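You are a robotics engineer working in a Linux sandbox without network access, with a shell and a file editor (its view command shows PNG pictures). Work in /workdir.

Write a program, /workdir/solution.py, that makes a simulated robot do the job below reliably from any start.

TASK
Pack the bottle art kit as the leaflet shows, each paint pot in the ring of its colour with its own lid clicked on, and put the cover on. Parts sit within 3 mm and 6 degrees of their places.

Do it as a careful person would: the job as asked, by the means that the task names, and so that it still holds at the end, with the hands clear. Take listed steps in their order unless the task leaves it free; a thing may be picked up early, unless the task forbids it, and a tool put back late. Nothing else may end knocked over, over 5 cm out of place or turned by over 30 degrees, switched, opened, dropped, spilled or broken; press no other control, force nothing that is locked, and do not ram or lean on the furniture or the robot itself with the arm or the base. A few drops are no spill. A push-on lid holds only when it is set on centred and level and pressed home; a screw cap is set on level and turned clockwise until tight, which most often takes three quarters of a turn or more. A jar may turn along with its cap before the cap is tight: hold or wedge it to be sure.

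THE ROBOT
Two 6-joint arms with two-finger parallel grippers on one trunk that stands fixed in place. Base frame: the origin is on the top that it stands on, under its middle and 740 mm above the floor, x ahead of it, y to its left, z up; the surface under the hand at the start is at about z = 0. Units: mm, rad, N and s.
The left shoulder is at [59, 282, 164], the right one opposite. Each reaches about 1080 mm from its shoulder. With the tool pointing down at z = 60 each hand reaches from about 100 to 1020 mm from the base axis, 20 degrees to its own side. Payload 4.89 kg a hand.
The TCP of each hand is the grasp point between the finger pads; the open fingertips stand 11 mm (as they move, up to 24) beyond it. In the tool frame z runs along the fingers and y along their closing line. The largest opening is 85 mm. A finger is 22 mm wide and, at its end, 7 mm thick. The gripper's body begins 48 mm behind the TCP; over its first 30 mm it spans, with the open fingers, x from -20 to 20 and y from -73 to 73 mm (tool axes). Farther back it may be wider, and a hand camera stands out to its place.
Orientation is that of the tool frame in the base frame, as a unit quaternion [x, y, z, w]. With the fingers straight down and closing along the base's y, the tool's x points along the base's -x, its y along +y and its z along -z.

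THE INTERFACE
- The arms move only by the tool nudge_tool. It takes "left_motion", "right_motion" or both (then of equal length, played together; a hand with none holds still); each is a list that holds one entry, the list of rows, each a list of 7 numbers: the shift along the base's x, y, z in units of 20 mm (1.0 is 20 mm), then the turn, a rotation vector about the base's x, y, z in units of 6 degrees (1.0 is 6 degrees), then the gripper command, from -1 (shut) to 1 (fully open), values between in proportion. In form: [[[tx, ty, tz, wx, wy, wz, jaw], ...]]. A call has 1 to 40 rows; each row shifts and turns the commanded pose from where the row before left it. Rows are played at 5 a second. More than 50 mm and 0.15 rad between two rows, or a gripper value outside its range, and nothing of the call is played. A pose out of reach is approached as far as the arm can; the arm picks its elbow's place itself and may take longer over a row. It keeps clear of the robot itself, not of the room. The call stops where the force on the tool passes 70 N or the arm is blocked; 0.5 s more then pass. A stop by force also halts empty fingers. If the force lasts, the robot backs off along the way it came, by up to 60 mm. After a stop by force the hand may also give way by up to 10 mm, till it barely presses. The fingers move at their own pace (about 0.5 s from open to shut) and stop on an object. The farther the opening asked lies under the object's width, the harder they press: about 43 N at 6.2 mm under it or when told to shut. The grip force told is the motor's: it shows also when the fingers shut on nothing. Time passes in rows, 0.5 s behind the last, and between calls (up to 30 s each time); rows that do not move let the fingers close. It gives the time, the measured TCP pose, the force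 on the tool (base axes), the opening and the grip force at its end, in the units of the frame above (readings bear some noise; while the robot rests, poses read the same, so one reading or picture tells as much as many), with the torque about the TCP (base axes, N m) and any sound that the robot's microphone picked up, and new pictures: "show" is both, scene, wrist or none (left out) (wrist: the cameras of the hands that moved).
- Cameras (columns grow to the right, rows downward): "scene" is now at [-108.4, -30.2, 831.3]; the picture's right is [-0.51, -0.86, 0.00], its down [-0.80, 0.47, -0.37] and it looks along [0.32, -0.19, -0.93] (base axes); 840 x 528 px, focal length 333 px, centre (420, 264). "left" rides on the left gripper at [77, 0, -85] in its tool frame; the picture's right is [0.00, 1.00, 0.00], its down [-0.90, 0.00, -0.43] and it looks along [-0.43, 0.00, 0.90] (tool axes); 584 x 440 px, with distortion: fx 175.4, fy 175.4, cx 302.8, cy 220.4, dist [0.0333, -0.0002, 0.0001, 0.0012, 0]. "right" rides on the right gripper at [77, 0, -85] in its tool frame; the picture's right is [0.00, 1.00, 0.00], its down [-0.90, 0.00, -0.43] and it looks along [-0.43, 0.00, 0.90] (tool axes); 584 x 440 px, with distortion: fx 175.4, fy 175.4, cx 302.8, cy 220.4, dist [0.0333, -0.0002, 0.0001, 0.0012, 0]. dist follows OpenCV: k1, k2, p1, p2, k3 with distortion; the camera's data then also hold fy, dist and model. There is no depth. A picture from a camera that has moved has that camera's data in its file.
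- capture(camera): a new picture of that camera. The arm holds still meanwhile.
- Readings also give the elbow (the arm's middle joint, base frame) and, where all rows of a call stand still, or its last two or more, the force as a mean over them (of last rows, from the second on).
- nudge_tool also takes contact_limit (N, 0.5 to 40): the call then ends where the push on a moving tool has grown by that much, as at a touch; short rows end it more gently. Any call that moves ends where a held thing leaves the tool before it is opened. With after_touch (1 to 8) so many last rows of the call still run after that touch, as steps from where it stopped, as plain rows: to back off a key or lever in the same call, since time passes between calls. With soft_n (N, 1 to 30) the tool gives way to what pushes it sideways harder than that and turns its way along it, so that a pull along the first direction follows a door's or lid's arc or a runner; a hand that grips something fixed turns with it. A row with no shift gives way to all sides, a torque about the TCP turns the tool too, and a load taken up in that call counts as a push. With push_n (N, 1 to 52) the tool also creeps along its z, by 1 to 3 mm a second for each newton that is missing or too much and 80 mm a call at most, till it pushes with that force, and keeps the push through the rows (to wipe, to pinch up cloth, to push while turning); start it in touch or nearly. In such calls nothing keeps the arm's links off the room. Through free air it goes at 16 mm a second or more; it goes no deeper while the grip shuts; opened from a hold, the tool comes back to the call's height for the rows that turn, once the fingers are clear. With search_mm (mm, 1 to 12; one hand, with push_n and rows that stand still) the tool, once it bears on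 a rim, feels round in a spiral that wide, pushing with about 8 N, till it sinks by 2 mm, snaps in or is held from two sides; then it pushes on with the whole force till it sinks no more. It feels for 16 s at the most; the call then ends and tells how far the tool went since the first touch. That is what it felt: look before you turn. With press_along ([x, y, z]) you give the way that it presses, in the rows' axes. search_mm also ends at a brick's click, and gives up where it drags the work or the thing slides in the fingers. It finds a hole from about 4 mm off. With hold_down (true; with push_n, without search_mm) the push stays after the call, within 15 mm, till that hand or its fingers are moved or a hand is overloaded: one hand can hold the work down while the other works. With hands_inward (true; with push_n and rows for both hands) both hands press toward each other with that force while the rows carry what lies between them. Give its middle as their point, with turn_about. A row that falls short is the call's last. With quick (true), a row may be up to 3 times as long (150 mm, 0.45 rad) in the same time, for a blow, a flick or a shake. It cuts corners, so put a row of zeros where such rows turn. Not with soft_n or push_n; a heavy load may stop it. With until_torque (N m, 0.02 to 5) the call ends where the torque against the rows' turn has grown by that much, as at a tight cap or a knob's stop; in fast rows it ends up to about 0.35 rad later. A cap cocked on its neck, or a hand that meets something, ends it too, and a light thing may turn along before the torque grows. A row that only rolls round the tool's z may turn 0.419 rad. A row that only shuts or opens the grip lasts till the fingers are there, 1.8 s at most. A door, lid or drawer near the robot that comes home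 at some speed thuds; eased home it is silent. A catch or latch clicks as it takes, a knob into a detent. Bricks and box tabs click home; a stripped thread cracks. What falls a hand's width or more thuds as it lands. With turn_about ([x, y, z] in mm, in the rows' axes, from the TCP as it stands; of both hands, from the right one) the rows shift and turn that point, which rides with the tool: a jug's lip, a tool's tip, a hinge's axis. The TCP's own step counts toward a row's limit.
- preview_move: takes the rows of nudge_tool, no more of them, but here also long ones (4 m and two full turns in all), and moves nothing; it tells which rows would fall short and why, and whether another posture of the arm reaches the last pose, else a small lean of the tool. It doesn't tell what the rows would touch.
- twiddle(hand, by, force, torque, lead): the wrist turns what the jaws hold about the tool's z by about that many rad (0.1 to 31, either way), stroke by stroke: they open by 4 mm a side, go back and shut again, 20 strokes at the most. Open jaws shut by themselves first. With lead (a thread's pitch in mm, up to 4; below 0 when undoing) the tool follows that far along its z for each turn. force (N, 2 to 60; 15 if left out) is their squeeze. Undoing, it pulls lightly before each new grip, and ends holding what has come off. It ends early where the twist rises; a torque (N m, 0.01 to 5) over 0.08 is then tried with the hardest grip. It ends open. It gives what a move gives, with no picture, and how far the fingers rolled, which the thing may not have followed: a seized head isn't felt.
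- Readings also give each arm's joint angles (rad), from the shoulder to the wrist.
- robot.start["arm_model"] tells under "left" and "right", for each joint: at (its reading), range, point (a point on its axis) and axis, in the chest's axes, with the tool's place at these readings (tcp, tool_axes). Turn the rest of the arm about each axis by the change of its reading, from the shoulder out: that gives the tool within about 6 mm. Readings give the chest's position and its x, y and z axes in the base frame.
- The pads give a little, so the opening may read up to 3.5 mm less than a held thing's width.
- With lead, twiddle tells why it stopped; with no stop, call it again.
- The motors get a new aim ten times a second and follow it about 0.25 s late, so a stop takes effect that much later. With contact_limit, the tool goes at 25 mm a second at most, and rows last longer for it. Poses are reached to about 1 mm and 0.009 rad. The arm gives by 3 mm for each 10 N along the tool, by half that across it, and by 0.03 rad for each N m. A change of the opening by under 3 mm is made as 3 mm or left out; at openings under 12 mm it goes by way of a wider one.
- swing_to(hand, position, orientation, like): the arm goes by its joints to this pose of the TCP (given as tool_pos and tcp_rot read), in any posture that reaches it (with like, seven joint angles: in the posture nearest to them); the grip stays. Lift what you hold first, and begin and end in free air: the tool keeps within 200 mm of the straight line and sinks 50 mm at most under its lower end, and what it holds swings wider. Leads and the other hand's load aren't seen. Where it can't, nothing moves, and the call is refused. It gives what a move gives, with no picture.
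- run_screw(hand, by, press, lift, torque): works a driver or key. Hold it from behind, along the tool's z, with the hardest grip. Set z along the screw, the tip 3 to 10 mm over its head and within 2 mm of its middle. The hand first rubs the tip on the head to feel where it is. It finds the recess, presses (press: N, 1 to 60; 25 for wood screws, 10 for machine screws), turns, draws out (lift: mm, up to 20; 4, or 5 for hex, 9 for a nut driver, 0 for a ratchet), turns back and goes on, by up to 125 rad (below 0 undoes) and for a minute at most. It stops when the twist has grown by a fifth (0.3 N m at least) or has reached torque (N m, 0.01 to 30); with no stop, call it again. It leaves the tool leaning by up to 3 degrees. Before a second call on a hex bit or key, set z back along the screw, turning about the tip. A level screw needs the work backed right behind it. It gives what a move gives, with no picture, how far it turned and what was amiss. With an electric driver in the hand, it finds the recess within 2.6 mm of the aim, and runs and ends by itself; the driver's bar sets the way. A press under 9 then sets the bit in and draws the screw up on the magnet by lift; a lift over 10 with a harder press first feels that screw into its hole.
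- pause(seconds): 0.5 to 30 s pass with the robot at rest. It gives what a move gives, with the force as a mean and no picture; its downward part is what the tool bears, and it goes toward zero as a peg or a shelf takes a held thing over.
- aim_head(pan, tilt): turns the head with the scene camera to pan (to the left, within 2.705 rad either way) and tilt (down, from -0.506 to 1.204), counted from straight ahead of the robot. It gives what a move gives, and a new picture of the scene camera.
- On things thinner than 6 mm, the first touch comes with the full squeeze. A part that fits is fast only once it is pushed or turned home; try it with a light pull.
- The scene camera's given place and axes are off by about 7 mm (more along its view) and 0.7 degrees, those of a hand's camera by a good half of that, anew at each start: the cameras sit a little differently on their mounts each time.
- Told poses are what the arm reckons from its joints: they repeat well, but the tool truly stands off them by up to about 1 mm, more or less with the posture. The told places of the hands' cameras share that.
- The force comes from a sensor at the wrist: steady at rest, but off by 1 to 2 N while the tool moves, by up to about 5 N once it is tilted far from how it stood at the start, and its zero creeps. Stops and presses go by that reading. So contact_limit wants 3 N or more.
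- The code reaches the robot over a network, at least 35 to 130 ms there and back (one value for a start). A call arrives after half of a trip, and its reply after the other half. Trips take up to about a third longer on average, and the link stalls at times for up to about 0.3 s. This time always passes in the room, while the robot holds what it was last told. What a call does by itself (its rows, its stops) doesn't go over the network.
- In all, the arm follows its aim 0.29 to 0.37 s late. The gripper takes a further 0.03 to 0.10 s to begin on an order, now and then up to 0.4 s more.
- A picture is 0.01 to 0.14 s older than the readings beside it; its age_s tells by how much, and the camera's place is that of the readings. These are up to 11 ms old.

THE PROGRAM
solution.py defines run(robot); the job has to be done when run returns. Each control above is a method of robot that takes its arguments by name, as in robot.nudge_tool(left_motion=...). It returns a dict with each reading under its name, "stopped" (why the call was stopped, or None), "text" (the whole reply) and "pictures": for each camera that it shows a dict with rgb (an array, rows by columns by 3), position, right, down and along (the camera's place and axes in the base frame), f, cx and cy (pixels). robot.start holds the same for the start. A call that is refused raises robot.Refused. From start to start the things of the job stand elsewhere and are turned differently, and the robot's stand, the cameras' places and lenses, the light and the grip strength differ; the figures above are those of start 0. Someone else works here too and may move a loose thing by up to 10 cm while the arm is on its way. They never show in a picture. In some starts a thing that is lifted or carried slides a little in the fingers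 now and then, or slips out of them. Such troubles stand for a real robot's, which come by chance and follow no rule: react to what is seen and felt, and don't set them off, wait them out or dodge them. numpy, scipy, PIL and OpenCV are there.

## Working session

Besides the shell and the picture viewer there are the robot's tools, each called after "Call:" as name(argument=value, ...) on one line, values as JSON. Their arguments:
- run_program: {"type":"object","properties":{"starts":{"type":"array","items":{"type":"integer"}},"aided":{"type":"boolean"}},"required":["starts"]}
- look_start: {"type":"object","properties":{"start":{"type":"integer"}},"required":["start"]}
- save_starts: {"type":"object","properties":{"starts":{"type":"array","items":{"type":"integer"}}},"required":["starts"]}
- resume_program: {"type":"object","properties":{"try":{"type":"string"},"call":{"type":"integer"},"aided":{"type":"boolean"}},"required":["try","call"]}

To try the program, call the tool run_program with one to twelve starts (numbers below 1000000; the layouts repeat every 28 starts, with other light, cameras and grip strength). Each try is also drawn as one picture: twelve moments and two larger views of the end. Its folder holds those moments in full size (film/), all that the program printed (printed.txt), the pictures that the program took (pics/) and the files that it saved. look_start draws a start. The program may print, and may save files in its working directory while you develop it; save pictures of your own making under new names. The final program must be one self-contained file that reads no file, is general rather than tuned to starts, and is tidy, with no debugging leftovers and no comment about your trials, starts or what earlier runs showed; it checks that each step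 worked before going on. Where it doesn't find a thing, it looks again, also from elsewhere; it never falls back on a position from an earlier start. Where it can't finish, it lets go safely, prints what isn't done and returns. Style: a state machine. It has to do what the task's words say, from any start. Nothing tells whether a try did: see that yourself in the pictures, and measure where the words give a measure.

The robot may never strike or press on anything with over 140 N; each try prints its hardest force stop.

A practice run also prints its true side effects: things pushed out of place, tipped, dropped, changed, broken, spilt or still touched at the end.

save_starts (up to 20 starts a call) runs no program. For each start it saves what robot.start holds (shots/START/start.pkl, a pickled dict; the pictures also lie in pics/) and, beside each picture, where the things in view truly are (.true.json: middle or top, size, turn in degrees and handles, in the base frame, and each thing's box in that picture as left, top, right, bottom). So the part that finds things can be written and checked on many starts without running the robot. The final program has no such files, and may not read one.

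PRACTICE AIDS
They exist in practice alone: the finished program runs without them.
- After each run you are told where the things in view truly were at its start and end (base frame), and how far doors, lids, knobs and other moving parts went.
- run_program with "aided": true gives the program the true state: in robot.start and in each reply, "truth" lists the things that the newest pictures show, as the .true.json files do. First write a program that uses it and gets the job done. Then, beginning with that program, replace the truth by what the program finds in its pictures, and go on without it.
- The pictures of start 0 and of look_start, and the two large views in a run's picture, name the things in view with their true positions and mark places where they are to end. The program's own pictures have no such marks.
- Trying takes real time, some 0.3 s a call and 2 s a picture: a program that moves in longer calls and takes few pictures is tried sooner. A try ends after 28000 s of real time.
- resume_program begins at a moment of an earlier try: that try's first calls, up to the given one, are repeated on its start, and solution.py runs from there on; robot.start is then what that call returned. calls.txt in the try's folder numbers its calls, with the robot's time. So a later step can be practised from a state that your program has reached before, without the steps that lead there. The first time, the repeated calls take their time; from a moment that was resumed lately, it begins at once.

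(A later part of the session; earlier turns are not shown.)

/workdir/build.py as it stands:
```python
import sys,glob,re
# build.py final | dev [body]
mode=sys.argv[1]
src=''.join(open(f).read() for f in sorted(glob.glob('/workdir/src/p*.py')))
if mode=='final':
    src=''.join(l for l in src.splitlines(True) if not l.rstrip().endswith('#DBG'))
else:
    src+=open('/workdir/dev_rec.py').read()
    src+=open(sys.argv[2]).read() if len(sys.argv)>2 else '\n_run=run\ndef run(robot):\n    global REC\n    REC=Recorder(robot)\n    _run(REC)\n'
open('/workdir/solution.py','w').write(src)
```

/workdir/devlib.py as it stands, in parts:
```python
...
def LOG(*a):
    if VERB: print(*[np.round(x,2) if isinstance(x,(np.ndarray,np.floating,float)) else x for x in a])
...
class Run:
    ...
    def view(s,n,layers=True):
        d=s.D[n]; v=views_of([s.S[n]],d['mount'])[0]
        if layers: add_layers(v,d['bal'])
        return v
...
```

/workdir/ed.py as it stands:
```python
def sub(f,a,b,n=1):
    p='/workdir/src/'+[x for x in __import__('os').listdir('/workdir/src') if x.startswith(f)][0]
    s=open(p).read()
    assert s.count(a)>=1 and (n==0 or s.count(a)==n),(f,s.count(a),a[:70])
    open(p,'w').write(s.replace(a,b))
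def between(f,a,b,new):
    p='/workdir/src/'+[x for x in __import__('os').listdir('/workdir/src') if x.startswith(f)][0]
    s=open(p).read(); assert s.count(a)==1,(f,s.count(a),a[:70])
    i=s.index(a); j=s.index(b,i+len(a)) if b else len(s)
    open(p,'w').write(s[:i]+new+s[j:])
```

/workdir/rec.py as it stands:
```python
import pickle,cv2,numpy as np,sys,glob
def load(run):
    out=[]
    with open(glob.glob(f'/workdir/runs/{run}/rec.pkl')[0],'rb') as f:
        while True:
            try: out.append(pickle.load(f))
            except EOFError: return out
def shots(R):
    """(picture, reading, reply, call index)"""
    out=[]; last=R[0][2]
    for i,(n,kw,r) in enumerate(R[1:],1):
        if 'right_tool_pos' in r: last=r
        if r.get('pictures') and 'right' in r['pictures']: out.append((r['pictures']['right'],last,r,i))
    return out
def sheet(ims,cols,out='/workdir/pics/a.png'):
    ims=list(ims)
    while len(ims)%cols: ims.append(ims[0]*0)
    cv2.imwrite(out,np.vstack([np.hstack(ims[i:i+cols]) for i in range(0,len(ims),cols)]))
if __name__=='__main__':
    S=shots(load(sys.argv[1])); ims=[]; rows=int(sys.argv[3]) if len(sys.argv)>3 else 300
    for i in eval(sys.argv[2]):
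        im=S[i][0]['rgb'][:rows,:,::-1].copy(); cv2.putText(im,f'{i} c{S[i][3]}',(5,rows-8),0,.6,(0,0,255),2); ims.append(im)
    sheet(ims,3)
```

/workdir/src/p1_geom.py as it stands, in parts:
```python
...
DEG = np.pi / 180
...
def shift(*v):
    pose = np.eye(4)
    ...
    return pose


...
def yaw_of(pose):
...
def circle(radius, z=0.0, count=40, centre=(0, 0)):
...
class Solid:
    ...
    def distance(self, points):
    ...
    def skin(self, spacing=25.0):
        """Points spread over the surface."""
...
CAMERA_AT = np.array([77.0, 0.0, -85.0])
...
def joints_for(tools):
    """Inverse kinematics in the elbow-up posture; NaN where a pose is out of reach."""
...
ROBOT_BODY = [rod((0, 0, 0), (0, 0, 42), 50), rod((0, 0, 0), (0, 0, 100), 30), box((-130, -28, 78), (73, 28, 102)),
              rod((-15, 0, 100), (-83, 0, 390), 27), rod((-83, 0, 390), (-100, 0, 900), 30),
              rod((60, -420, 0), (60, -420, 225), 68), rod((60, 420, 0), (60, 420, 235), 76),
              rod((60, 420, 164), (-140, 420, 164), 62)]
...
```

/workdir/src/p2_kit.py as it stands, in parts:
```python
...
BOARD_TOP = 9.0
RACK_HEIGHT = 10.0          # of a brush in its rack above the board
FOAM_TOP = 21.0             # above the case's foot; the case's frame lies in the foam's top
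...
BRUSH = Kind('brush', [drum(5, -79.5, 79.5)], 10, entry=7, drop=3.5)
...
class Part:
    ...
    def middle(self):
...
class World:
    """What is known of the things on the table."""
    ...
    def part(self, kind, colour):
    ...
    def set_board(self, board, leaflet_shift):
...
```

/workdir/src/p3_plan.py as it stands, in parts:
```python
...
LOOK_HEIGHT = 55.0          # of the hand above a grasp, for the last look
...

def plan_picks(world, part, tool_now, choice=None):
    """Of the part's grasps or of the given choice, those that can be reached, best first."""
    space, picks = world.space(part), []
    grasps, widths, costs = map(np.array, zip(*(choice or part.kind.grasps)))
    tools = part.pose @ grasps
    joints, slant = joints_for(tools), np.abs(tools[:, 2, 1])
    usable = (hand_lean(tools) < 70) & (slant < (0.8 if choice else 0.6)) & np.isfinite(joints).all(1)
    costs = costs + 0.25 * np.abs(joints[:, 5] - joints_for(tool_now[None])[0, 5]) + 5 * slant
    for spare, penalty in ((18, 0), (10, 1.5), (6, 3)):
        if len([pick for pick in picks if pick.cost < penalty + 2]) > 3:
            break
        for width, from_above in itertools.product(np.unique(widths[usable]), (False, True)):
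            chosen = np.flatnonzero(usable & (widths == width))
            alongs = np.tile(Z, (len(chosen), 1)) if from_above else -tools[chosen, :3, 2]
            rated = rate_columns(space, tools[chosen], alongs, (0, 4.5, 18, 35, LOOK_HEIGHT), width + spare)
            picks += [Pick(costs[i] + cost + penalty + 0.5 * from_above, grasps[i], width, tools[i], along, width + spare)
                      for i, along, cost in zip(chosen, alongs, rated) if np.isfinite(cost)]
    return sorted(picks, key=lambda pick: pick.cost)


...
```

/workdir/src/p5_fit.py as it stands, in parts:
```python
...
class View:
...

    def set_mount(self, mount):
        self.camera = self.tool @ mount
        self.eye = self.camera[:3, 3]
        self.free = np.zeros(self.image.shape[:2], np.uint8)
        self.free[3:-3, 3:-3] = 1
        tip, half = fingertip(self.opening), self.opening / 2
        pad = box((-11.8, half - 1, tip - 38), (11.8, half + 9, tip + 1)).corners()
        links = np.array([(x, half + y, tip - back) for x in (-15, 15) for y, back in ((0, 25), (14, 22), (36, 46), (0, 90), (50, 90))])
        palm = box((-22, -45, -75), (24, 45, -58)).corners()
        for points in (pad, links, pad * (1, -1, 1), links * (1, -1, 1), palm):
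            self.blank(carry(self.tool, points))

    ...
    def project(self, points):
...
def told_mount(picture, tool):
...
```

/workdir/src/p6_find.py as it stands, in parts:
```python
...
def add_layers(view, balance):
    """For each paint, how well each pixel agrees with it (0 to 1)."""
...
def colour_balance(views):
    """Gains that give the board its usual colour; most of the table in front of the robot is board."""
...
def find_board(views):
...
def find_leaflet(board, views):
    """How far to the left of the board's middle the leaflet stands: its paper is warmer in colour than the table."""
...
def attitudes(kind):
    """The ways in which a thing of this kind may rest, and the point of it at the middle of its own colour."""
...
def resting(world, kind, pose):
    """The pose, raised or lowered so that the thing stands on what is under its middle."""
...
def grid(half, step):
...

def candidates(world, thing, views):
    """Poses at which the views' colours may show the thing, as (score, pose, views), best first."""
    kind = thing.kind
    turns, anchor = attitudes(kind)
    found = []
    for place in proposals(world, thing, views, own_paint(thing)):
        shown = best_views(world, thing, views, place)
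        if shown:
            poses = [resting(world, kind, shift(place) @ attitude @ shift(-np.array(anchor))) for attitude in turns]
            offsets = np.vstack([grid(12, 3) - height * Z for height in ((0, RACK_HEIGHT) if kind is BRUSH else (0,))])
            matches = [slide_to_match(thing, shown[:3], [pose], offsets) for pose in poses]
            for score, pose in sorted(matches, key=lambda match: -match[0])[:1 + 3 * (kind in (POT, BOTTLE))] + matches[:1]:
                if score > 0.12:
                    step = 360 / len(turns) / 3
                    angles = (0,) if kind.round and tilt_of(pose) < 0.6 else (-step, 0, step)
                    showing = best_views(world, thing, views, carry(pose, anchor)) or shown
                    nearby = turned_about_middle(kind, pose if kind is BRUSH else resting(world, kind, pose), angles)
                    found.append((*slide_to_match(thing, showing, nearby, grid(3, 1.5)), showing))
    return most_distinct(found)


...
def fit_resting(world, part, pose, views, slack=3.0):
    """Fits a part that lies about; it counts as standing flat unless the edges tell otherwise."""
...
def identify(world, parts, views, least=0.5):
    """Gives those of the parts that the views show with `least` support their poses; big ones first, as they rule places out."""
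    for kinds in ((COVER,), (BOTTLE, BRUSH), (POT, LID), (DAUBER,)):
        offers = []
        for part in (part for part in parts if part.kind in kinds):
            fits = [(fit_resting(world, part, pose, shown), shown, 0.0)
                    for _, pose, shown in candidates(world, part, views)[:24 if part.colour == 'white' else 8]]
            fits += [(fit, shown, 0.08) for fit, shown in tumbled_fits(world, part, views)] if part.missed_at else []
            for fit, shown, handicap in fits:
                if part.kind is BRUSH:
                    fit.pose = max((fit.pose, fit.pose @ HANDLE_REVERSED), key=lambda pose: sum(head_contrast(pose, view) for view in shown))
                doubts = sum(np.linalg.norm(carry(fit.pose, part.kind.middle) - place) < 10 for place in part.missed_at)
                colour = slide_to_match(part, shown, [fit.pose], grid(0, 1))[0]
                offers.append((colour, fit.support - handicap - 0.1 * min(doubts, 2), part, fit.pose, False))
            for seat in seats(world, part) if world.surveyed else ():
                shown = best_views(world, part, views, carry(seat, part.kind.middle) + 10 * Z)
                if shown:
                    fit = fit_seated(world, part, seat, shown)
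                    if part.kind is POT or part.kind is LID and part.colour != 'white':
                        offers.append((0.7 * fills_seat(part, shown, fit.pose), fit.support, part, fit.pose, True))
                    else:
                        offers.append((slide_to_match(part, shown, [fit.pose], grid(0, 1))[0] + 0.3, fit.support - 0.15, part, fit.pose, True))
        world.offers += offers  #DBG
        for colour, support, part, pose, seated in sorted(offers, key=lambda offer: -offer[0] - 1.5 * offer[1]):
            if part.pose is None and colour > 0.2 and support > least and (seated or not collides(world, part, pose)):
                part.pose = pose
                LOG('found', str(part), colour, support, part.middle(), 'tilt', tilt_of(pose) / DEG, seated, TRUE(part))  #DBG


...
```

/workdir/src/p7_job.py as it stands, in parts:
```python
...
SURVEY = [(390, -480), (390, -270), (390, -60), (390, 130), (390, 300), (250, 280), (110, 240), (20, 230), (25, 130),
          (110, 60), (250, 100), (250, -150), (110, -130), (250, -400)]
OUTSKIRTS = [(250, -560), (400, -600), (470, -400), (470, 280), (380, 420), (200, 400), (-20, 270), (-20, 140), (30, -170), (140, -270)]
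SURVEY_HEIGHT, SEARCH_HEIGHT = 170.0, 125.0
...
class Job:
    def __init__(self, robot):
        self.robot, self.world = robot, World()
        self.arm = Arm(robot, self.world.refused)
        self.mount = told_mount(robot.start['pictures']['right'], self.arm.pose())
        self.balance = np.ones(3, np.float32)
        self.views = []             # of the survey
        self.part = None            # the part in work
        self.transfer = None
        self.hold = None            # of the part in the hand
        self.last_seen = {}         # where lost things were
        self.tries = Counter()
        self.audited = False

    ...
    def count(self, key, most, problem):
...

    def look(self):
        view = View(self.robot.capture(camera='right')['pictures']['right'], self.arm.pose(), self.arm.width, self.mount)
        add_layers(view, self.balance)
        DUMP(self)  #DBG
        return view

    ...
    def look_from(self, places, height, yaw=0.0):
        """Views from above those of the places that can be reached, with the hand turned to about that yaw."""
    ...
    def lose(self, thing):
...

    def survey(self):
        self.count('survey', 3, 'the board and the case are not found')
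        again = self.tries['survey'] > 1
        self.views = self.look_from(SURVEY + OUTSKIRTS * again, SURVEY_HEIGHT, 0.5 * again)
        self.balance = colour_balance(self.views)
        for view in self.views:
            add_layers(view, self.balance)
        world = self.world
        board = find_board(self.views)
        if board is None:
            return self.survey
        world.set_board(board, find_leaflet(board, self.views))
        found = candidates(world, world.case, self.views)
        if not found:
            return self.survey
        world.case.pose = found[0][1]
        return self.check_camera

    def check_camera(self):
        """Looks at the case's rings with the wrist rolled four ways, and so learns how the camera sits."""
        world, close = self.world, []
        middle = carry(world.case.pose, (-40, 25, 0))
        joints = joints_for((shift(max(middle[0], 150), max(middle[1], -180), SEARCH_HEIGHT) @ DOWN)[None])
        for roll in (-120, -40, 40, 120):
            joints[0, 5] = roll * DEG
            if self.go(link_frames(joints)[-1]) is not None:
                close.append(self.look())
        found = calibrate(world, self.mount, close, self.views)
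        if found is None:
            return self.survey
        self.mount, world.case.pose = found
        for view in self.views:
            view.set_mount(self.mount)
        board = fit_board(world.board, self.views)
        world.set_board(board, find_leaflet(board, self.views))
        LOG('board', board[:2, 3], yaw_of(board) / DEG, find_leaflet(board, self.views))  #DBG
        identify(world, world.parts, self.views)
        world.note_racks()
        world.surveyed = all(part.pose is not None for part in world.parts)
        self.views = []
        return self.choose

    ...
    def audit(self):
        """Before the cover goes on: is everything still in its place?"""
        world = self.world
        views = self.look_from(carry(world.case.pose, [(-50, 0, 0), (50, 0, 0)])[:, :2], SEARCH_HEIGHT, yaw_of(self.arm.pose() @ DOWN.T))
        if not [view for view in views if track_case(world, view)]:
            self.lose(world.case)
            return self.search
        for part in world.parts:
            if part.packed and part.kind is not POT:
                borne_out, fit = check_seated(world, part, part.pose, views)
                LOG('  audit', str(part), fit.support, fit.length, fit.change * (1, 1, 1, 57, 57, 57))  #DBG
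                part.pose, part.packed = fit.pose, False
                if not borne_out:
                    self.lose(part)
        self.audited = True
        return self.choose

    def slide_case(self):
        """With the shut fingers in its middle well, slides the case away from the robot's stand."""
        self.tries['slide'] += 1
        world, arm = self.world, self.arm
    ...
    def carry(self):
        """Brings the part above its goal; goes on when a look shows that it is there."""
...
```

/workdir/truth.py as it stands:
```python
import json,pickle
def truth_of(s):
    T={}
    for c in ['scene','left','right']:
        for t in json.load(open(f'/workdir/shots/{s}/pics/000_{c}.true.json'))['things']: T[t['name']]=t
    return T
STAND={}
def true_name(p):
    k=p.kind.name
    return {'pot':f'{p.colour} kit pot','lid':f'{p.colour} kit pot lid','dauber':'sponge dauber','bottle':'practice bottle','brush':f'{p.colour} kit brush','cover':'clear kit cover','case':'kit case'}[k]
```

```bash
cd /workdir && cat devlib.py && cat t50.py t51.py t52.py && ls runs/032_start138 | head -20 && sed -n 1,70p runs/032_start138/log.txt | cut -c1-200
```

```text
import glob,os
for f in sorted(glob.glob('/workdir/src/p*.py')): exec(compile(open(f).read(),f,'exec'))
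from rec import load,shots,sheet
from truth import true_name
np.set_printoptions(precision=2,suppress=True,linewidth=200)
RUNS=sorted(os.path.basename(r) for r in glob.glob('/workdir/runs/01[12]_*'))
def tool_of(rd): return shift(rd['right_tool_pos'])@turn(Rotation.from_quat(rd['right_tcp_rot']).as_rotvec())
_r=load('011_start0')[0][2]; TOLD=told_mount(_r['pictures']['right'],tool_of(_r))
def views_of(S,mount=TOLD): return [View(p,tool_of(rd),rd['right_gripper_width'],mount) for p,rd,_,_ in S]
def true_pose(p,t):
    R=turn(t['yaw']*DEG*Z)
    if p.kind is BRUSH: R=R@turn(90*DEG*Y)
    elif p.kind is BOTTLE: R=turn((t['yaw']+90)*DEG*Z)
    elif t['tilt']: R=turn((1 if p.kind is LID else -1)*t['tilt']*DEG*Y)@(R if not p.kind.round else np.eye(4))
    mid=p.kind.middle if p.kind is not CASE else np.array([0,0,17-FOAM_TOP])
    return shift(t['centre'])@R@shift(-mid)
def true_world(S):
    T={}
    for s in S[::-1]:
        for t in s[2].get('truth',[]): T[t['name']]=t
    w=World()
    for p in [w.case]+w.parts:
        if true_name(p) in T: p.pose=true_pose(p,T[true_name(p)])
    return w
def overlay(view,items,centre,half=45,k=4):
    c=np.round(view.project(np.array(centre,float))).astype(int); x0,y0=c-half
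    im=cv2.warpAffine(view.image[:,:,::-1].copy(),np.array([[k,0,-x0*k],[0,k,-y0*k]],float),(2*half*k,2*half*k),flags=cv2.INTER_CUBIC).clip(0,255).astype(np.uint8)
    for shape,pose,*h in items:
        s=Sighting(view,shape,pose,1.5,*h)
        for p,m,c in zip(view.project(s.points),s.misses,s.contrast):
            cv2.circle(im,tuple(np.round((p-(x0,y0))*k).astype(int)),1,(0,255,0) if abs(m)<.7 and c>3.5 else (255,0,255),-1)
    return im
VERB=False
def LOG(*a):
    if VERB: print(*[np.round(x,2) if isinstance(x,(np.ndarray,np.floating,float)) else x for x in a])
import pickle
def setup(run,n=12,layers=True):
    S=shots(load(run)); tw=true_world(S[:12]); m,c,board,bal=pickle.load(open(f'/workdir/cal/{run}.pkl','rb'))
    V=views_of(S[:n],m)
    for v in V*layers: add_layers(v,bal)
    w=World(); w.board=tw.board=board; w.case.pose=c
    return S,tw,V,w,m,bal

class REC: n=0; clock=0
def TRUE(p): return ''

def dumps(run):
    out=[]
    with open(f'/workdir/runs/{run}/dump.pkl','rb') as f:
        while True:
            try: out.append(pickle.load(f))
            except EOFError: return out
def world_of(d):
    w=World(); w.board=d['board']; w.case.pose=d['case']; w.surveyed=True
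    for p,(pose,packed) in zip(w.parts,d['parts']): p.pose,p.packed=pose,packed
    w.racks=[Solid(a,b) for a,b in d['racks']]
    if 'fixtures' in d: w.fixtures=[Solid(a,b) for a,b in d['fixtures']]; w.refused=d['refused']
    elif w.board is not None: w.set_board(w.board@shift(-3,0,0),0)
    return w
class Run:
    def __init__(s,run):
        s.name=run; s.R=load(run); s.S={x[3]:x for x in shots(s.R)}; s.D={d['n']:d for d in dumps(run)}
    def view(s,n,layers=True):
        d=s.D[n]; v=views_of([s.S[n]],d['mount'])[0]
        if layers: add_layers(v,d['bal'])
        return v
    def truth(s,n,part):
        return next((t for t in s.S[n][2].get('truth',[]) if t['name']==true_name(part)),None)
    def tool(s,n): return tool_of(s.S[n][1])
from devlib import *
r=Run('032_start136'); ns=sorted(r.D)
cs=[n for n in ns if r.D[n]['state']=='check_camera']
ims=[]
for n in cs:
    d=r.D[n]; w=World(); w.board=d['board']; w.case.pose=d['case']; v=r.view(n)
    g=w.case.pose
    offsets = np.vstack([grid(18, 2) + z * Z for z in range(-15, 16, 3)])
    rocked = [moved(shift(g[:3, 3]), np.r_[0, 0, 0, 0, angle * DEG, 0]) @ g for angle in (-4, 0, 4)]
    sc,pose = slide_to_match(w.case, [v], rocked, offsets)
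    fit = Fit(CASE_LINES, pose, [v], pose, (4, 4, 6, 3, 3, 3), hiders_of(w, w.case), (3, 3, 2.5, 2.5, 2, 2, 1.5, 1.5))
    print(n,g[:3,3].round(),round(yaw_of(g)/DEG),v.sees(carry(g, [(*well, 0) for well in WELLS.values()])).sum(),round(sc,2),(pose-g)[:3,3],'%.2f'%fit.support,fit.change*(1,1,1,57,57,57))
    if len(ims)<4: ims.append(overlay(v,[(CASE_LINES,fit.pose)],g[:3,3],half=150,k=1.5) if 0 else cv2.resize(overlay(v,[(CASE_LINES,fit.pose)],g[:3,3],half=150,k=2),(440,440)))
cv2.imwrite('pics/a.png',np.hstack(ims))
from devlib import *
import time
r=Run('032_start136'); ns=sorted(r.D)
V=[r.view(n,False) for n in ns[1:15]]
bal=colour_balance(V)
for v in V: add_layers(v,bal)
w=World(); b=find_board(V); w.set_board(b,find_leaflet(b,V))
print([p.round() for p in proposals(w,w.case,V,'yellow')])
t=time.time(); C=candidates(w,w.case,V); print(time.time()-t)
for s,p,sh in C: print(round(s,2),p[:3,3].round(),round(yaw_of(p)/DEG))
true=shift(262,-178,30)@tipped(-90)
for v in best_views(w,w.case,V,carry(true,(-48,51,0)),6):
    offsets = np.vstack([grid(24, 2) + z * Z for z in range(-24, 25, 3)])
    s,p=slide_to_match(w.case,[v],[true],offsets); s0,p0=slide_to_match(w.case,[v],[true],grid(24,2))
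    print(v.eye.round(),round(s,2),(p-true)[:3,3],round(s0,2),(p0-true)[:3,3])
from devlib import *
r=Run('032_start138'); ims=[]
for n in (56,66):
    d=r.D[n]; w=world_of(d); p=w.part(POT,'yellow'); v=r.view(n)
    ok,fit=refit(w,p,v); print(d['bal'],ok,fit.support,slide_to_match(p,[v],[fit.pose],grid(0,1))[0])
    ims+= [overlay(v,[],p.middle(),half=55,k=4),overlay(v,[(outline_of(p),fit.pose)],p.middle(),half=55,k=4)]
    px=v.project(carry(fit.pose,circle(5,30,8))); print(v.lookup(v.image,px).mean(0),v.lookup(v.layers['yellow'],px).mean())
    pts,paints,halo=p.kind.mesh.patches(carry(inverse(fit.pose),v.eye))
    for nm,q in (('own',pts[paints=='own']),('white',pts[paints=='white']),('halo',halo)):
        px=v.project(carry(fit.pose,q)); print(nm,len(q),v.lookup(v.image,px).mean(0),v.lookup(v.layers['yellow'],px).astype(float).mean(),v.lookup(v.layers['white'],px).astype(float).mean())
ims[2]=cv2.resize(v.image[:,:,::-1].astype(np.uint8),(440,440))
cv2.imwrite('pics/a.png',np.hstack(ims))
calls.txt
dump.pkl
film
film.png
log.txt
pics
printed.txt
rec.pkl
solution.py
calibrated 8 [1.34, 2.06, 8.37] [-0.13, 0.24, -0.16] 1.67
board [507.05, -78.95] -0.04 -4.0
found clear cover 0.89 0.87 [417.26, -357.51, 44.52] tilt 0.76 False T[417, -358, 45] y-90 t0
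found purple brush 0.91 0.98 [271.88, -348.11, 24.25] tilt 90.18 False T[272, -347, 24] y-90 t9
found white bottle 0.85 0.92 [489.61, 234.14, 19.21] tilt 0.0 False T[490, 235, 19] y178 t0
found orange brush 0.86 0.89 [221.6, -348.02, 24.31] tilt 90.17 False T[222, -347, 24] y-90 t9
found black lid 0.88 0.98 [395.86, 335.72, 14.25] tilt 0.0 False 
found red lid 0.92 0.94 [418.57, -15.38, 14.42] tilt 0.0 False T[419, -15, 14] y176 t0
found green lid 0.9 0.95 [471.75, -30.29, 14.26] tilt 0.0 False T[472, -30, 14] y-2 t0
found blue lid 0.86 0.95 [468.69, 93.81, 14.33] tilt 0.0 False T[469, 94, 14] y105 t0
found yellow lid 0.93 0.86 [356.73, 265.44, 14.33] tilt 0.0 False T[357, 266, 14] y-140 t0
found white lid 0.85 0.8 [396.61, 66.81, 14.36] tilt 0.0 False 
found red pot 0.71 0.86 [216.06, 126.5, 24.18] tilt 0.0 False T[216, 127, 24] y139 t0
found green pot 0.69 0.83 [283.98, 276.42, 24.08] tilt 0.0 False T[284, 277, 24] y134 t0
found black pot 0.73 0.8 [277.1, 126.54, 24.12] tilt 0.0 False T[277, 127, 24] y29 t0
found blue pot 0.62 0.82 [238.99, 222.5, 24.07] tilt 0.0 False T[239, 223, 24] y-2 t0
found yellow pot 0.61 0.8 [89.53, 56.85, 15.61] tilt 0.0 False T[90, 58, 15] y149 t0
found white pot 0.56 0.73 [180.94, 186.33, 22.26] tilt 2.86 False T[181, 187, 24] y-104 t0
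found sponge dauber 0.72 0.82 [455.8, -170.52, 29.66] tilt 0.0 False T[456, -170, 29] y-82 t0
CHOOSE green pot 39 53 [400.96, -9.65, 0.1]
  plan green pot cost 0.01 lean [0.0] open 46 spot None
  look 41 True 0.78 101.87 [-0.38, 0.41, 0.01] [283.6, 276.83, 24.09] T[284, 277, 24] y134 t0
  hold 0.81 85.9 [-0.48, 0.01, -0.1, -0.0, -0.18, 0.0]
  grip 44 27.8 [0.45, 0.27, 0.29] [0.4, 0.2, 1.0]
  held 0.94 88.85 | loose 0.94 [-0.1, 0.04, -0.06, 0.0, -0.06, -0.0] 
  case 0.97 380.23 [-0.03, -0.19, 0.43, 0.0, -0.01, 0.02]
  load 47 [189.13, -113.68, 73.19] T[189, -113, 73] y-138 t0 off [0.59, 39.64, 0.34]
  held 0.93 88.85 | loose 0.93 [-0.13, 0.05, 0.02, 0.0, -0.03, -0.0] 
  case 0.97 369.46 [0.13, 0.21, -0.0, 0.03, 0.08, -0.04]
  load 49 [190.12, -113.37, 49.69] T[190, -113, 49] y-137 t0 off [0.21, 16.11, 0.25]
  held 0.86 66.86 | loose 0.86 [-0.06, -0.02, 0.11, 0.0, 0.07, 0.0] 
  case 0.97 339.33 [-0.09, -0.12, 0.03, -0.14, 0.05, 0.0]
  load 51 [189.9, -113.51, 34.79] T[190, -113, 35] y-137 t1 off [0.13, 1.3, 0.55]
  INSERT green pot 0 drop 1.47 force [0.0, 0.8, 0.4] [0.13, 1.3, 0.55]
  case 0.96 386.64 [0.09, -0.01, -0.16, 0.19, -0.14, 0.01]
  check 54 True 0.97 82.73 [-0.01, -0.06, 0.88, 0.02, -0.18, -0.0] [0.06, 0.88, 0.18] T[190, -113, 33] y-138 t0 T[190, -164, 26] y-1 t0
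CHOOSE green pot 54 105 [0.06, 0.88, 0.18]
CHOOSE yellow pot 54 105 [177.54, -18.38, 0.18]
  plan yellow pot cost 2.71 lean [0.0] open 46 spot None
  look 56 False 0.53 101.3 [0.08, -0.4, 0.02] [89.61, 56.45, 15.63] T[90, 58, 15] y149 t0
LOST yellow pot
found yellow pot 0.61 0.71 [89.54, 57.07, 15.31] tilt 0.0 False T[90, 58, 15] y149 t0
CHOOSE yellow pot 64 115 [177.75, -18.68, 0.18]
  plan yellow pot cost 2.75 lean [0.0] open 46 spot None
  look 66 False 0.43 101.28 [-0.0, -0.27, 0.01] [89.54, 56.8, 15.31] T[90, 58, 15] y149 t0
LOST yellow pot
found yellow pot 0.61 0.68 [89.56, 57.21, 15.65] tilt 0.0 False T[90, 58, 15] y149 t0
CHOOSE yellow pot 74 140 [177.88, -18.34, 0.18]
  plan yellow pot cost 2.71 lean [0.0] open 46 spot None
  look 76 False 0.45 101.44 [0.03, -0.71, -0.01] [89.59, 56.51, 15.64] T[90, 58, 15] y149 t0
LOST yellow pot
found yellow pot 0.6 0.64 [89.43, 57.05, 15.45] tilt 0.0 False T[90, 58, 15] y149 t0
CHOOSE yellow pot 84 166 [177.77, -18.54, 0.18]
  plan yellow pot cost 2.73 lean [0.0] open 46 spot None
  look 86 False 0.48 101.16 [0.18, -0.35, -0.03] [89.6, 56.7, 15.41] T[90, 58, 15] y149 t0
LOST yellow pot
found yellow pot 0.6 0.65 [89.45, 57.05, 15.54] tilt 0.0 False T[90, 58, 15] y149 t0
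CHOOSE yellow pot 94 190 [177.76, -18.45, 0.18]
  plan yellow pot cost 2.73 lean [0.0] open 46 spot None
  look 96 False 0.42 101.26 [-0.11, -0.34, 0.0] [89.34, 56.71, 15.54] T[90, 58, 15] y149 t0
LOST yellow pot
found yellow pot 0.6 0.65 [89.44, 57.16, 15.45] tilt 0.0 False T[90, 58, 15] y149 t0
CHOOSE yellow pot 104 215 [177.87, -18.54, 0.18]
  plan yellow pot cost 2.73 lean [0.0] open 46 spot None
  look 106 False 0.47 101.4 [-0.11, -0.33, 0.0] [89.33, 56.83, 15.45] T[90, 58, 15] y149 t0
LOST yellow pot
found yellow pot 0.6 0.63 [89.55, 57.26, 15.27] tilt 0.0 False T[90, 58, 15] y149 t0
CHOOSE yellow pot 114 240 [177.92, -18.72, 0.18]
  plan yellow pot cost 2.76 lean [0.0] open 46 spot None
  look 116 False 0.49 101.39 [-0.03, -0.32, 0.0] [89.52, 56.94, 15.27] T[90, 58, 15] y149 t0
```

```bash
cd /workdir && cat > t53.py <<'E'
from devlib import *
r=Run('032_start138'); ns=sorted(r.D)
ims=[]
def draw(v,solids,k=2):
    im=cv2.resize(v.image[:,:,::-1].astype(np.uint8),None,fx=k,fy=k,interpolation=cv2.INTER_CUBIC)
    im=(255*(im/255.)**0.55).astype(np.uint8)
    for s in solids:
        pts=s.skin(6); pts=pts[(pts-v.eye)@v.camera[:3,2]>15]
        for p in v.project(pts): cv2.circle(im,tuple(np.round(p*k).astype(int)),1,(0,255,0),-1)
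    return im
print([(n,r.view(n,False).eye.round().tolist()) for n in ns[:16]], r.view(56,False).eye)
m=r.D[56]['mount']
sel=[]
for n in ns[1:15]:
    v=r.view(n,False); v.set_mount(m)
    if np.linalg.norm(v.eye[:2])<190: sel.append(v)
sel.append(r.view(56,False))
ims=[cv2.resize(draw(v,ROBOT_BODY[:4]),(876,660),interpolation=cv2.INTER_AREA) for v in sel[:4]]
while len(ims)<4: ims.append(0*ims[0])
cv2.imwrite('pics/a.png',np.vstack([np.hstack(ims[:2]),np.hstack(ims[2:])]))
E
python3 t53.py
```

```text
[(2, [390.0, -481.0, 256.0]), (5, [390.0, -482.0, 256.0]), (7, [391.0, -270.0, 255.0]), (9, [389.0, -60.0, 257.0]), (11, [391.0, 129.0, 256.0]), (13, [390.0, 298.0, 255.0]), (15, [251.0, 279.0, 256.0]), (17, [109.0, 239.0, 256.0]), (19, [21.0, 230.0, 257.0]), (21, [25.0, 128.0, 256.0]), (23, [111.0, 60.0, 256.0]), (25, [250.0, 100.0, 256.0]), (27, [249.0, -151.0, 255.0]), (29, [110.0, -131.0, 256.0]), (31, [250.0, -402.0, 255.0]), (33, [225.0, -169.0, 211.0])] [ 53.85  -4.54 170.15]
```

View /workdir/pics/a.png

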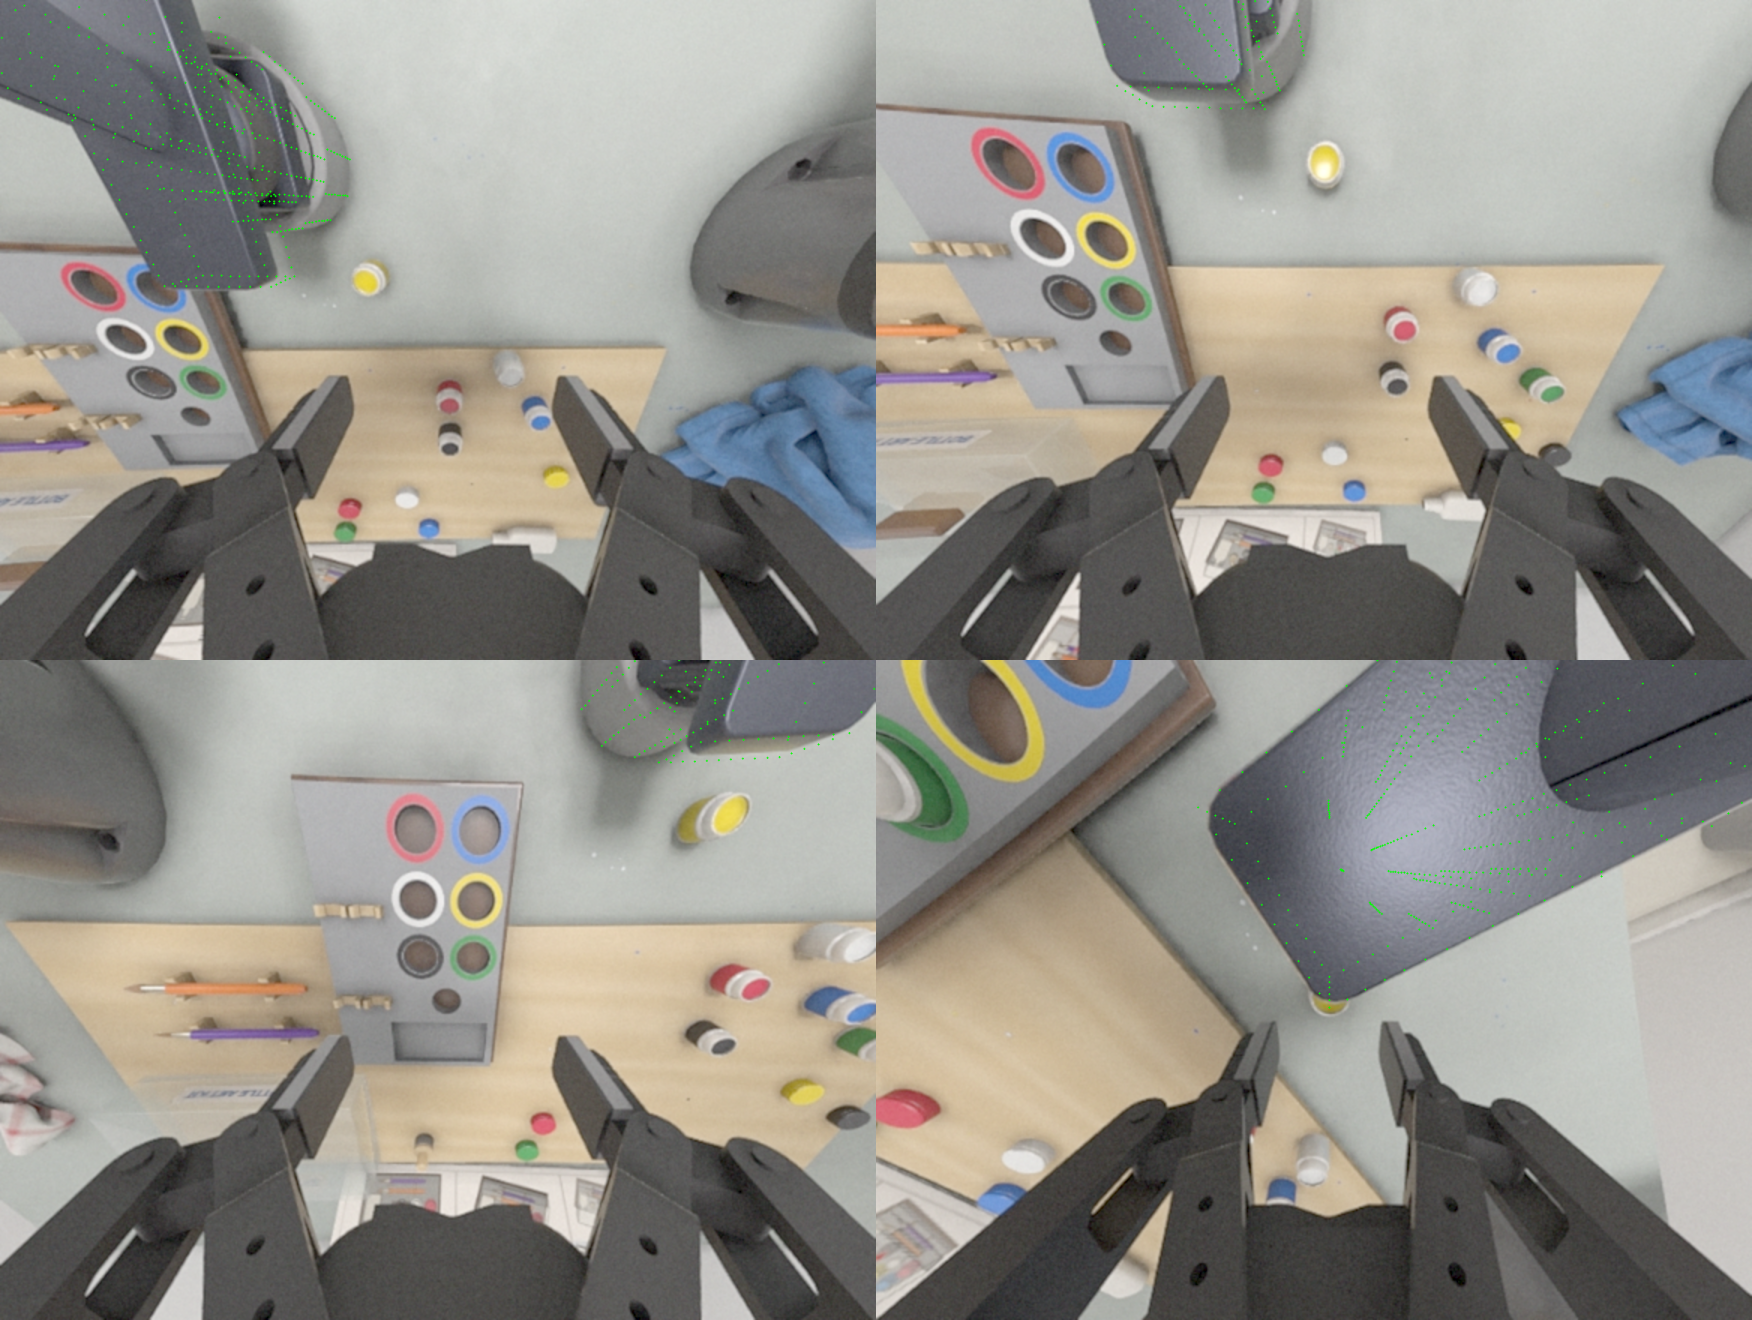

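```bash
cd /workdir && grep -h '^calibrated' runs/*/log.txt | awk '{$1="";print}' | sort -u | sed 's/[][,]/ /g' | awk '{print $2,$3,$4,$5,$6,$7}' | python3 -c "
import sys,numpy as np
a=np.loadtxt(sys.stdin); a=np.unique(np.round(a/np.array([1,1,1,.2,.2,.2])),axis=0)*np.array([1,1,1,.2,.2,.2]); print(len(a),a.std(0),a.min(0),a.max(0)); print(np.sort(a[:,2]))"; python3 t51.py
```

```text
95 [2.4209611  2.59908358 4.63444887 0.20100578 0.23738184 0.26424198] [-5.  -7.  -8.  -0.6 -0.6 -0.8] [ 6.   6.  12.   0.4  0.8  0.6]
[-8. -8. -8. -7. -7. -7. -7. -7. -7. -7. -7. -5. -5. -4. -4. -4. -3. -3.
 -3. -3. -3. -3. -2. -2. -2. -2. -2. -2. -2. -1. -1. -1. -1. -1. -1. -1.
 -1. -1. -1. -1.  0.  0.  0.  0.  0.  0.  0.  1.  1.  1.  1.  1.  1.  1.
  1.  2.  2.  2.  2.  3.  3.  3.  3.  3.  3.  3.  4.  4.  4.  4.  4.  4.
  4.  4.  5.  5.  5.  5.  5.  5.  5.  5.  7.  7.  7.  7.  7.  7.  8.  8.
  8.  8.  8. 12. 12.]
[array([353., 211.,  30.]), array([346., 224.,  30.]), array([ 304., -136.,   30.]), array([  51., -107.,   30.]), array([ 317., -129.,   30.]), array([ 308., -151.,   30.]), array([ 306., -116.,   30.]), array([ 586., -340.,   30.]), array([ 61., -94.,  30.]), array([  53., -120.,   30.]), array([ 586., -278.,   30.])]
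3.9348907470703125
0.13 [413. 207.  30.] 34
0.11 [ 256. -175.   30.] -90
0.1 [ 279. -190.   30.] -72
[ 248. -149.  255.] 0.87 [-8.  2. 21.] 0.33 [-4.  6.  0.]
[390. -61. 257.] 0.49 [-8.  2. 18.] 0.2 [-14.  -4.   0.]
[ 388. -268.  257.] 0.5 [-8.  2. 18.] 0.24 [-14.  14.   0.]
[ 109. -129.  256.] 0.93 [-6.  2. 18.] 0.37 [8. 0. 0.]
[250. 101. 257.] 0.94 [-8.  2. 18.] 0.4 [ -4. -20.   0.]
[ 250. -399.  257.] 0.72 [-8.  0. 21.] 0.36 [-4. 24.  0.]
```

```bash
cd /workdir && cat > e.py <<'E'
from ed import *
sub('p6','''    turns, anchor = attitudes(kind)
    found = []
''','''    turns, anchor = attitudes(kind)
    found = []
''')
sub('p6','''def candidates(world, thing, views):
    """Poses at which the views' colours may show the thing, as (score, pose, views), best first."""''','''def candidates(world, thing, views, rises=(0,)):
    """Poses at which the views' colours may show the thing, at its usual height plus the rises: (score, pose, views), best first."""''')
sub('p6','''            offsets = np.vstack([grid(12, 3) - height * Z for height in ((0, RACK_HEIGHT) if kind is BRUSH else (0,))])
''','''            offsets = np.vstack([grid(12, 3) + rise * Z for rise in rises])
''')
sub('p6','''pose if kind is BRUSH else resting(world, kind, pose), angles)''','''pose if len(rises) > 1 else resting(world, kind, pose), angles)''')
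sub('p6','''            fits = [(fit_resting(world, part, pose, shown), shown, 0.0)
                    for _, pose, shown in candidates(world, part, views)[:24 if part.colour == 'white' else 8]]
''','''            found = candidates(world, part, views, (0, -RACK_HEIGHT) if part.kind is BRUSH else (0,))
            fits = [(fit_resting(world, part, pose, shown), shown, 0.0) for _, pose, shown in found[:24 if part.colour == 'white' else 8]]
''')
between('p7','''    def survey(self):''','''    def check_camera(self):''','''    def survey(self):
        """Finds the board and the case. How high the case seems to stand tells roughly how far the camera sits off its told place."""
        self.count('survey', 3, 'the board and the case are not found')
        world, again = self.world, self.tries['survey'] > 1
        self.mount = self.told_mount
        self.views = self.look_from(SURVEY + OUTSKIRTS * again, SURVEY_HEIGHT, 0.5 * again)
        self.balance = colour_balance(self.views)
        for view in self.views:
            add_layers(view, self.balance)
        for rises in (range(-21, 22, 7), (0,)):
            board = find_board(self.views)
            if board is None:
                return self.survey
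            world.set_board(board, find_leaflet(board, self.views))
            found = candidates(world, world.case, self.views, rises)
            if not found:
                return self.survey
            world.case.pose = found[0][1]
            rise = world.case.pose[2, 3] - BOARD_TOP - FOAM_TOP
            LOG('case', found[0][0], world.case.pose[:3, 3])  #DBG
            if abs(rise) < 10:
                break
            self.set_mount(self.mount @ shift(0, 0, rise / self.mount[2, 2]))
        return self.check_camera

''')
sub('p7','''        self.mount, world.case.pose = found
        for view in self.views:
            view.set_mount(self.mount)
''','''        mount, world.case.pose = found
        self.set_mount(mount)
''')
sub('p7','''        self.mount = told_mount(robot''','''        self.mount = self.told_mount = told_mount(robot''')
sub('p7','''    def look(self):''','''    def set_mount(self, mount):
        self.mount = mount
        for view in self.views:
            view.set_mount(mount)

    def look(self):''')
# sight line
sub('p3','''def plan_picks(world, part, tool_now, choice=None):''','''def view_blocked(tools, point):
    """For which of the poses the robot's own body stands between the hand's camera and the point."""
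    eyes = carry(tools, CAMERA_AT[None])
    rays = eyes + np.linspace(0, 0.85, 18)[:, None] * (point - eyes)
    return np.min([solid.distance(rays).min(1) for solid in ROBOT_BODY], 0) < 8


def plan_picks(world, part, tool_now, choice=None):''')
sub('p3','''    costs = costs + 0.25 * np.abs(joints[:, 5] - joints_for(tool_now[None])[0, 5]) + 5 * slant
''','''    costs = costs + 0.25 * np.abs(joints[:, 5] - joints_for(tool_now[None])[0, 5]) + 5 * slant
    costs += 10 * view_blocked(tools @ shift(0, 0, -LOOK_HEIGHT), part.middle())
''')
sub('p7','''        if not borne_out:
            self.lose(part)
        if self.last_seen:
            return self.search
        part.pose = fit.pose
''','''        if not borne_out:
            if any(np.linalg.norm(part.middle() - place) < 5 for place in part.missed_at):     # it only shows badly from this side
                world.refused.append(self.arm.pose())
            self.lose(part)
        if self.last_seen:
            return self.search
        part.pose = fit.pose
''')
E
cat ed.py; python3 e.py; cat > t54.py <<'E'
from devlib import *
import time,sys
VERB=True
for name in sys.argv[1:]:
    r=Run(name); ns=sorted(r.D)
    V=[r.view(n,False) for n in ns[1:15]]
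    bal=colour_balance(V)
    for v in V: add_layers(v,bal)
    w=World(); mount=r.D[ns[1]]['mount']
    for rises in (range(-21, 22, 7), (0,)):
        b=find_board(V); w.set_board(b,find_leaflet(b,V))
        t=time.time(); C=candidates(w,w.case,V,rises)
        print(name,round(time.time()-t),b[:2,3],[(round(s,2),p[:3,3].round().tolist(),round(yaw_of(p)/DEG)) for s,p,sh in C[:3]])
        rise=C[0][1][2,3]-30
        if abs(rise)<10: break
        mount=mount@shift(0,0,rise/mount[2,2])
        for v in V: v.set_mount(mount)
E
for s in 136 137 138 139; do python3 t54.py 032_start$s & done; wait
```

```text
def sub(f,a,b,n=1):
    p='/workdir/src/'+[x for x in __import__('os').listdir('/workdir/src') if x.startswith(f)][0]
    s=open(p).read()
    assert s.count(a)>=1 and (n==0 or s.count(a)==n),(f,s.count(a),a[:70])
    open(p,'w').write(s.replace(a,b))
def between(f,a,b,new):
    p='/workdir/src/'+[x for x in __import__('os').listdir('/workdir/src') if x.startswith(f)][0]
    s=open(p).read(); assert s.count(a)==1,(f,s.count(a),a[:70])
    i=s.index(a); j=s.index(b,i+len(a)) if b else len(s)
    open(p,'w').write(s[:i]+new+s[j:])
032_start138 21 [498.88 -79.9 ] [(np.float64(0.86), [183.0, -168.0, 37.0], -2)]
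032_start137 30 [509.48 -75.23] [(np.float64(0.66), [264.0, -74.0, 30.0], -90)]
032_start139 31 [508.33 -75.67] [(np.float64(0.54), [263.0, -75.0, 30.0], -90), (np.float64(0.31), [270.0, -78.0, 23.0], -86)]
032_start136 31 [ 492.59 -166.86] [(np.float64(0.72), [253.0, -176.0, 51.0], -90), (np.float64(0.13), [413.0, 207.0, 30.0], 34)]
032_start136 3 [ 510.68 -177.98] [(np.float64(0.71), [264.0, -177.0, 30.0], -90)]
```

```bash
cd /workdir && cat > e.py <<'E'
from ed import *
sub('p7','range(-21, 22, 7)','range(-20, 21, 10)')
sub('p7','if abs(rise) < 10:','if abs(rise) < 5:')
E
python3 e.py; sed -i 's/range(-21, 22, 7)/range(-20,21,10)/; s/abs(rise)<10/abs(rise)<5/' t54.py; nproc; for s in 136 138; do python3 t54.py 032_start$s & done; wait; cat t_plan.py | head -40; python3 build.py dev
```

```text
2
032_start138 8 [498.88 -79.9 ] [(np.float64(0.81), [183.0, -166.0, 40.0], -2)]
032_start138 4 [505.73 -83.35] [(np.float64(0.77), [187.0, -167.0, 30.0], -2)]
032_start136 12 [ 492.59 -166.86] [(np.float64(0.81), [253.0, -176.0, 50.0], -90), (np.float64(0.13), [413.0, 207.0, 30.0], 34), (np.float64(0.11), [354.0, -178.0, 50.0], 2)]
032_start136 3 [ 509.64 -177.24] [(np.float64(0.82), [263.0, -176.0, 30.0], -90)]
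from devlib import *
from truth import *
import time,sys
def world_of(s):
    T=truth_of(s); w=World(); w.surveyed=True
    b=T['purple kit brush']['centre']
    w.set_board(shift(b[0]+235,b[1]+269.5,0),{19:-36,1:-108,4:-64,12:-48,13:-40,3:-30}.get(s,0))
    for p in [w.case]+w.parts:
        t=T.get(true_name(p))
        if t is None:
            if p.kind is BRUSH: t=dict(T['purple kit brush']); t['centre']=[b[0]-50,b[1],24]
            else: continue
        p.pose=true_pose(p,t)
    w.note_racks()
    return w
if __name__=='__main__':
  for s in (range(int(sys.argv[1]),28,2) if len(sys.argv)<3 else eval(sys.argv[2])):
    t0=time.time(); w=world_of(s); tool=shift(350,-100,150)@DOWN; out=[]
    d=plan_slide(w)
    if d is not None: out.append(f'SLIDE {d}'); w.case.pose=shift(d)@w.case.pose
    for p in w.parts:
      for _ in range(4*(p.pose is not None)):
        T=plan_transfer(w,p,tool) or plan_clearing(w,p,tool)
        if T is None: out.append(f'{p}: FAIL'); break
        k=T.pick; q=T.part; held=inverse(k.grasp); pl=T.places(held)
        r1=plan_route(w.space(),tool,raised(k.tool,LOOK_HEIGHT,k.along),k.opening)
        r2=plan_route(w.space(q),raised(k.tool,LOOK_HEIGHT,k.along),raised(pl[0][1],ABOVE_PLACE,T.surface()[:3,2]),q.kind.width,carry(held,q.kind.skin))
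        if r1 is None or r2 is None or k.cost+pl[0][0]>8 or T.spot is not None: out.append(f"{q.colour[:3]}{q.kind.name[0]} l{hand_lean(k.tool[None])[0]:.0f}/{hand_lean(pl[0][1][None])[0]:.0f} o{k.opening-q.kind.width} c{k.cost:.0f}/{pl[0][0]:.0f}"+(' R1' if r1 is None else '')+(' R2' if r2 is None else '')+('' if T.spot is None else f' {q.middle().round()}->{carry(T.spot,q.kind.middle).round()}'))
        tool=raised(pl[0][1],55); q.pose=T.goal()
        if T.spot is None: break
      p.pose=w.case.pose@p.place; p.packed=True
    print(s,f'{time.time()-t0:.0f}s',' | '.join(out),flush=True)
```

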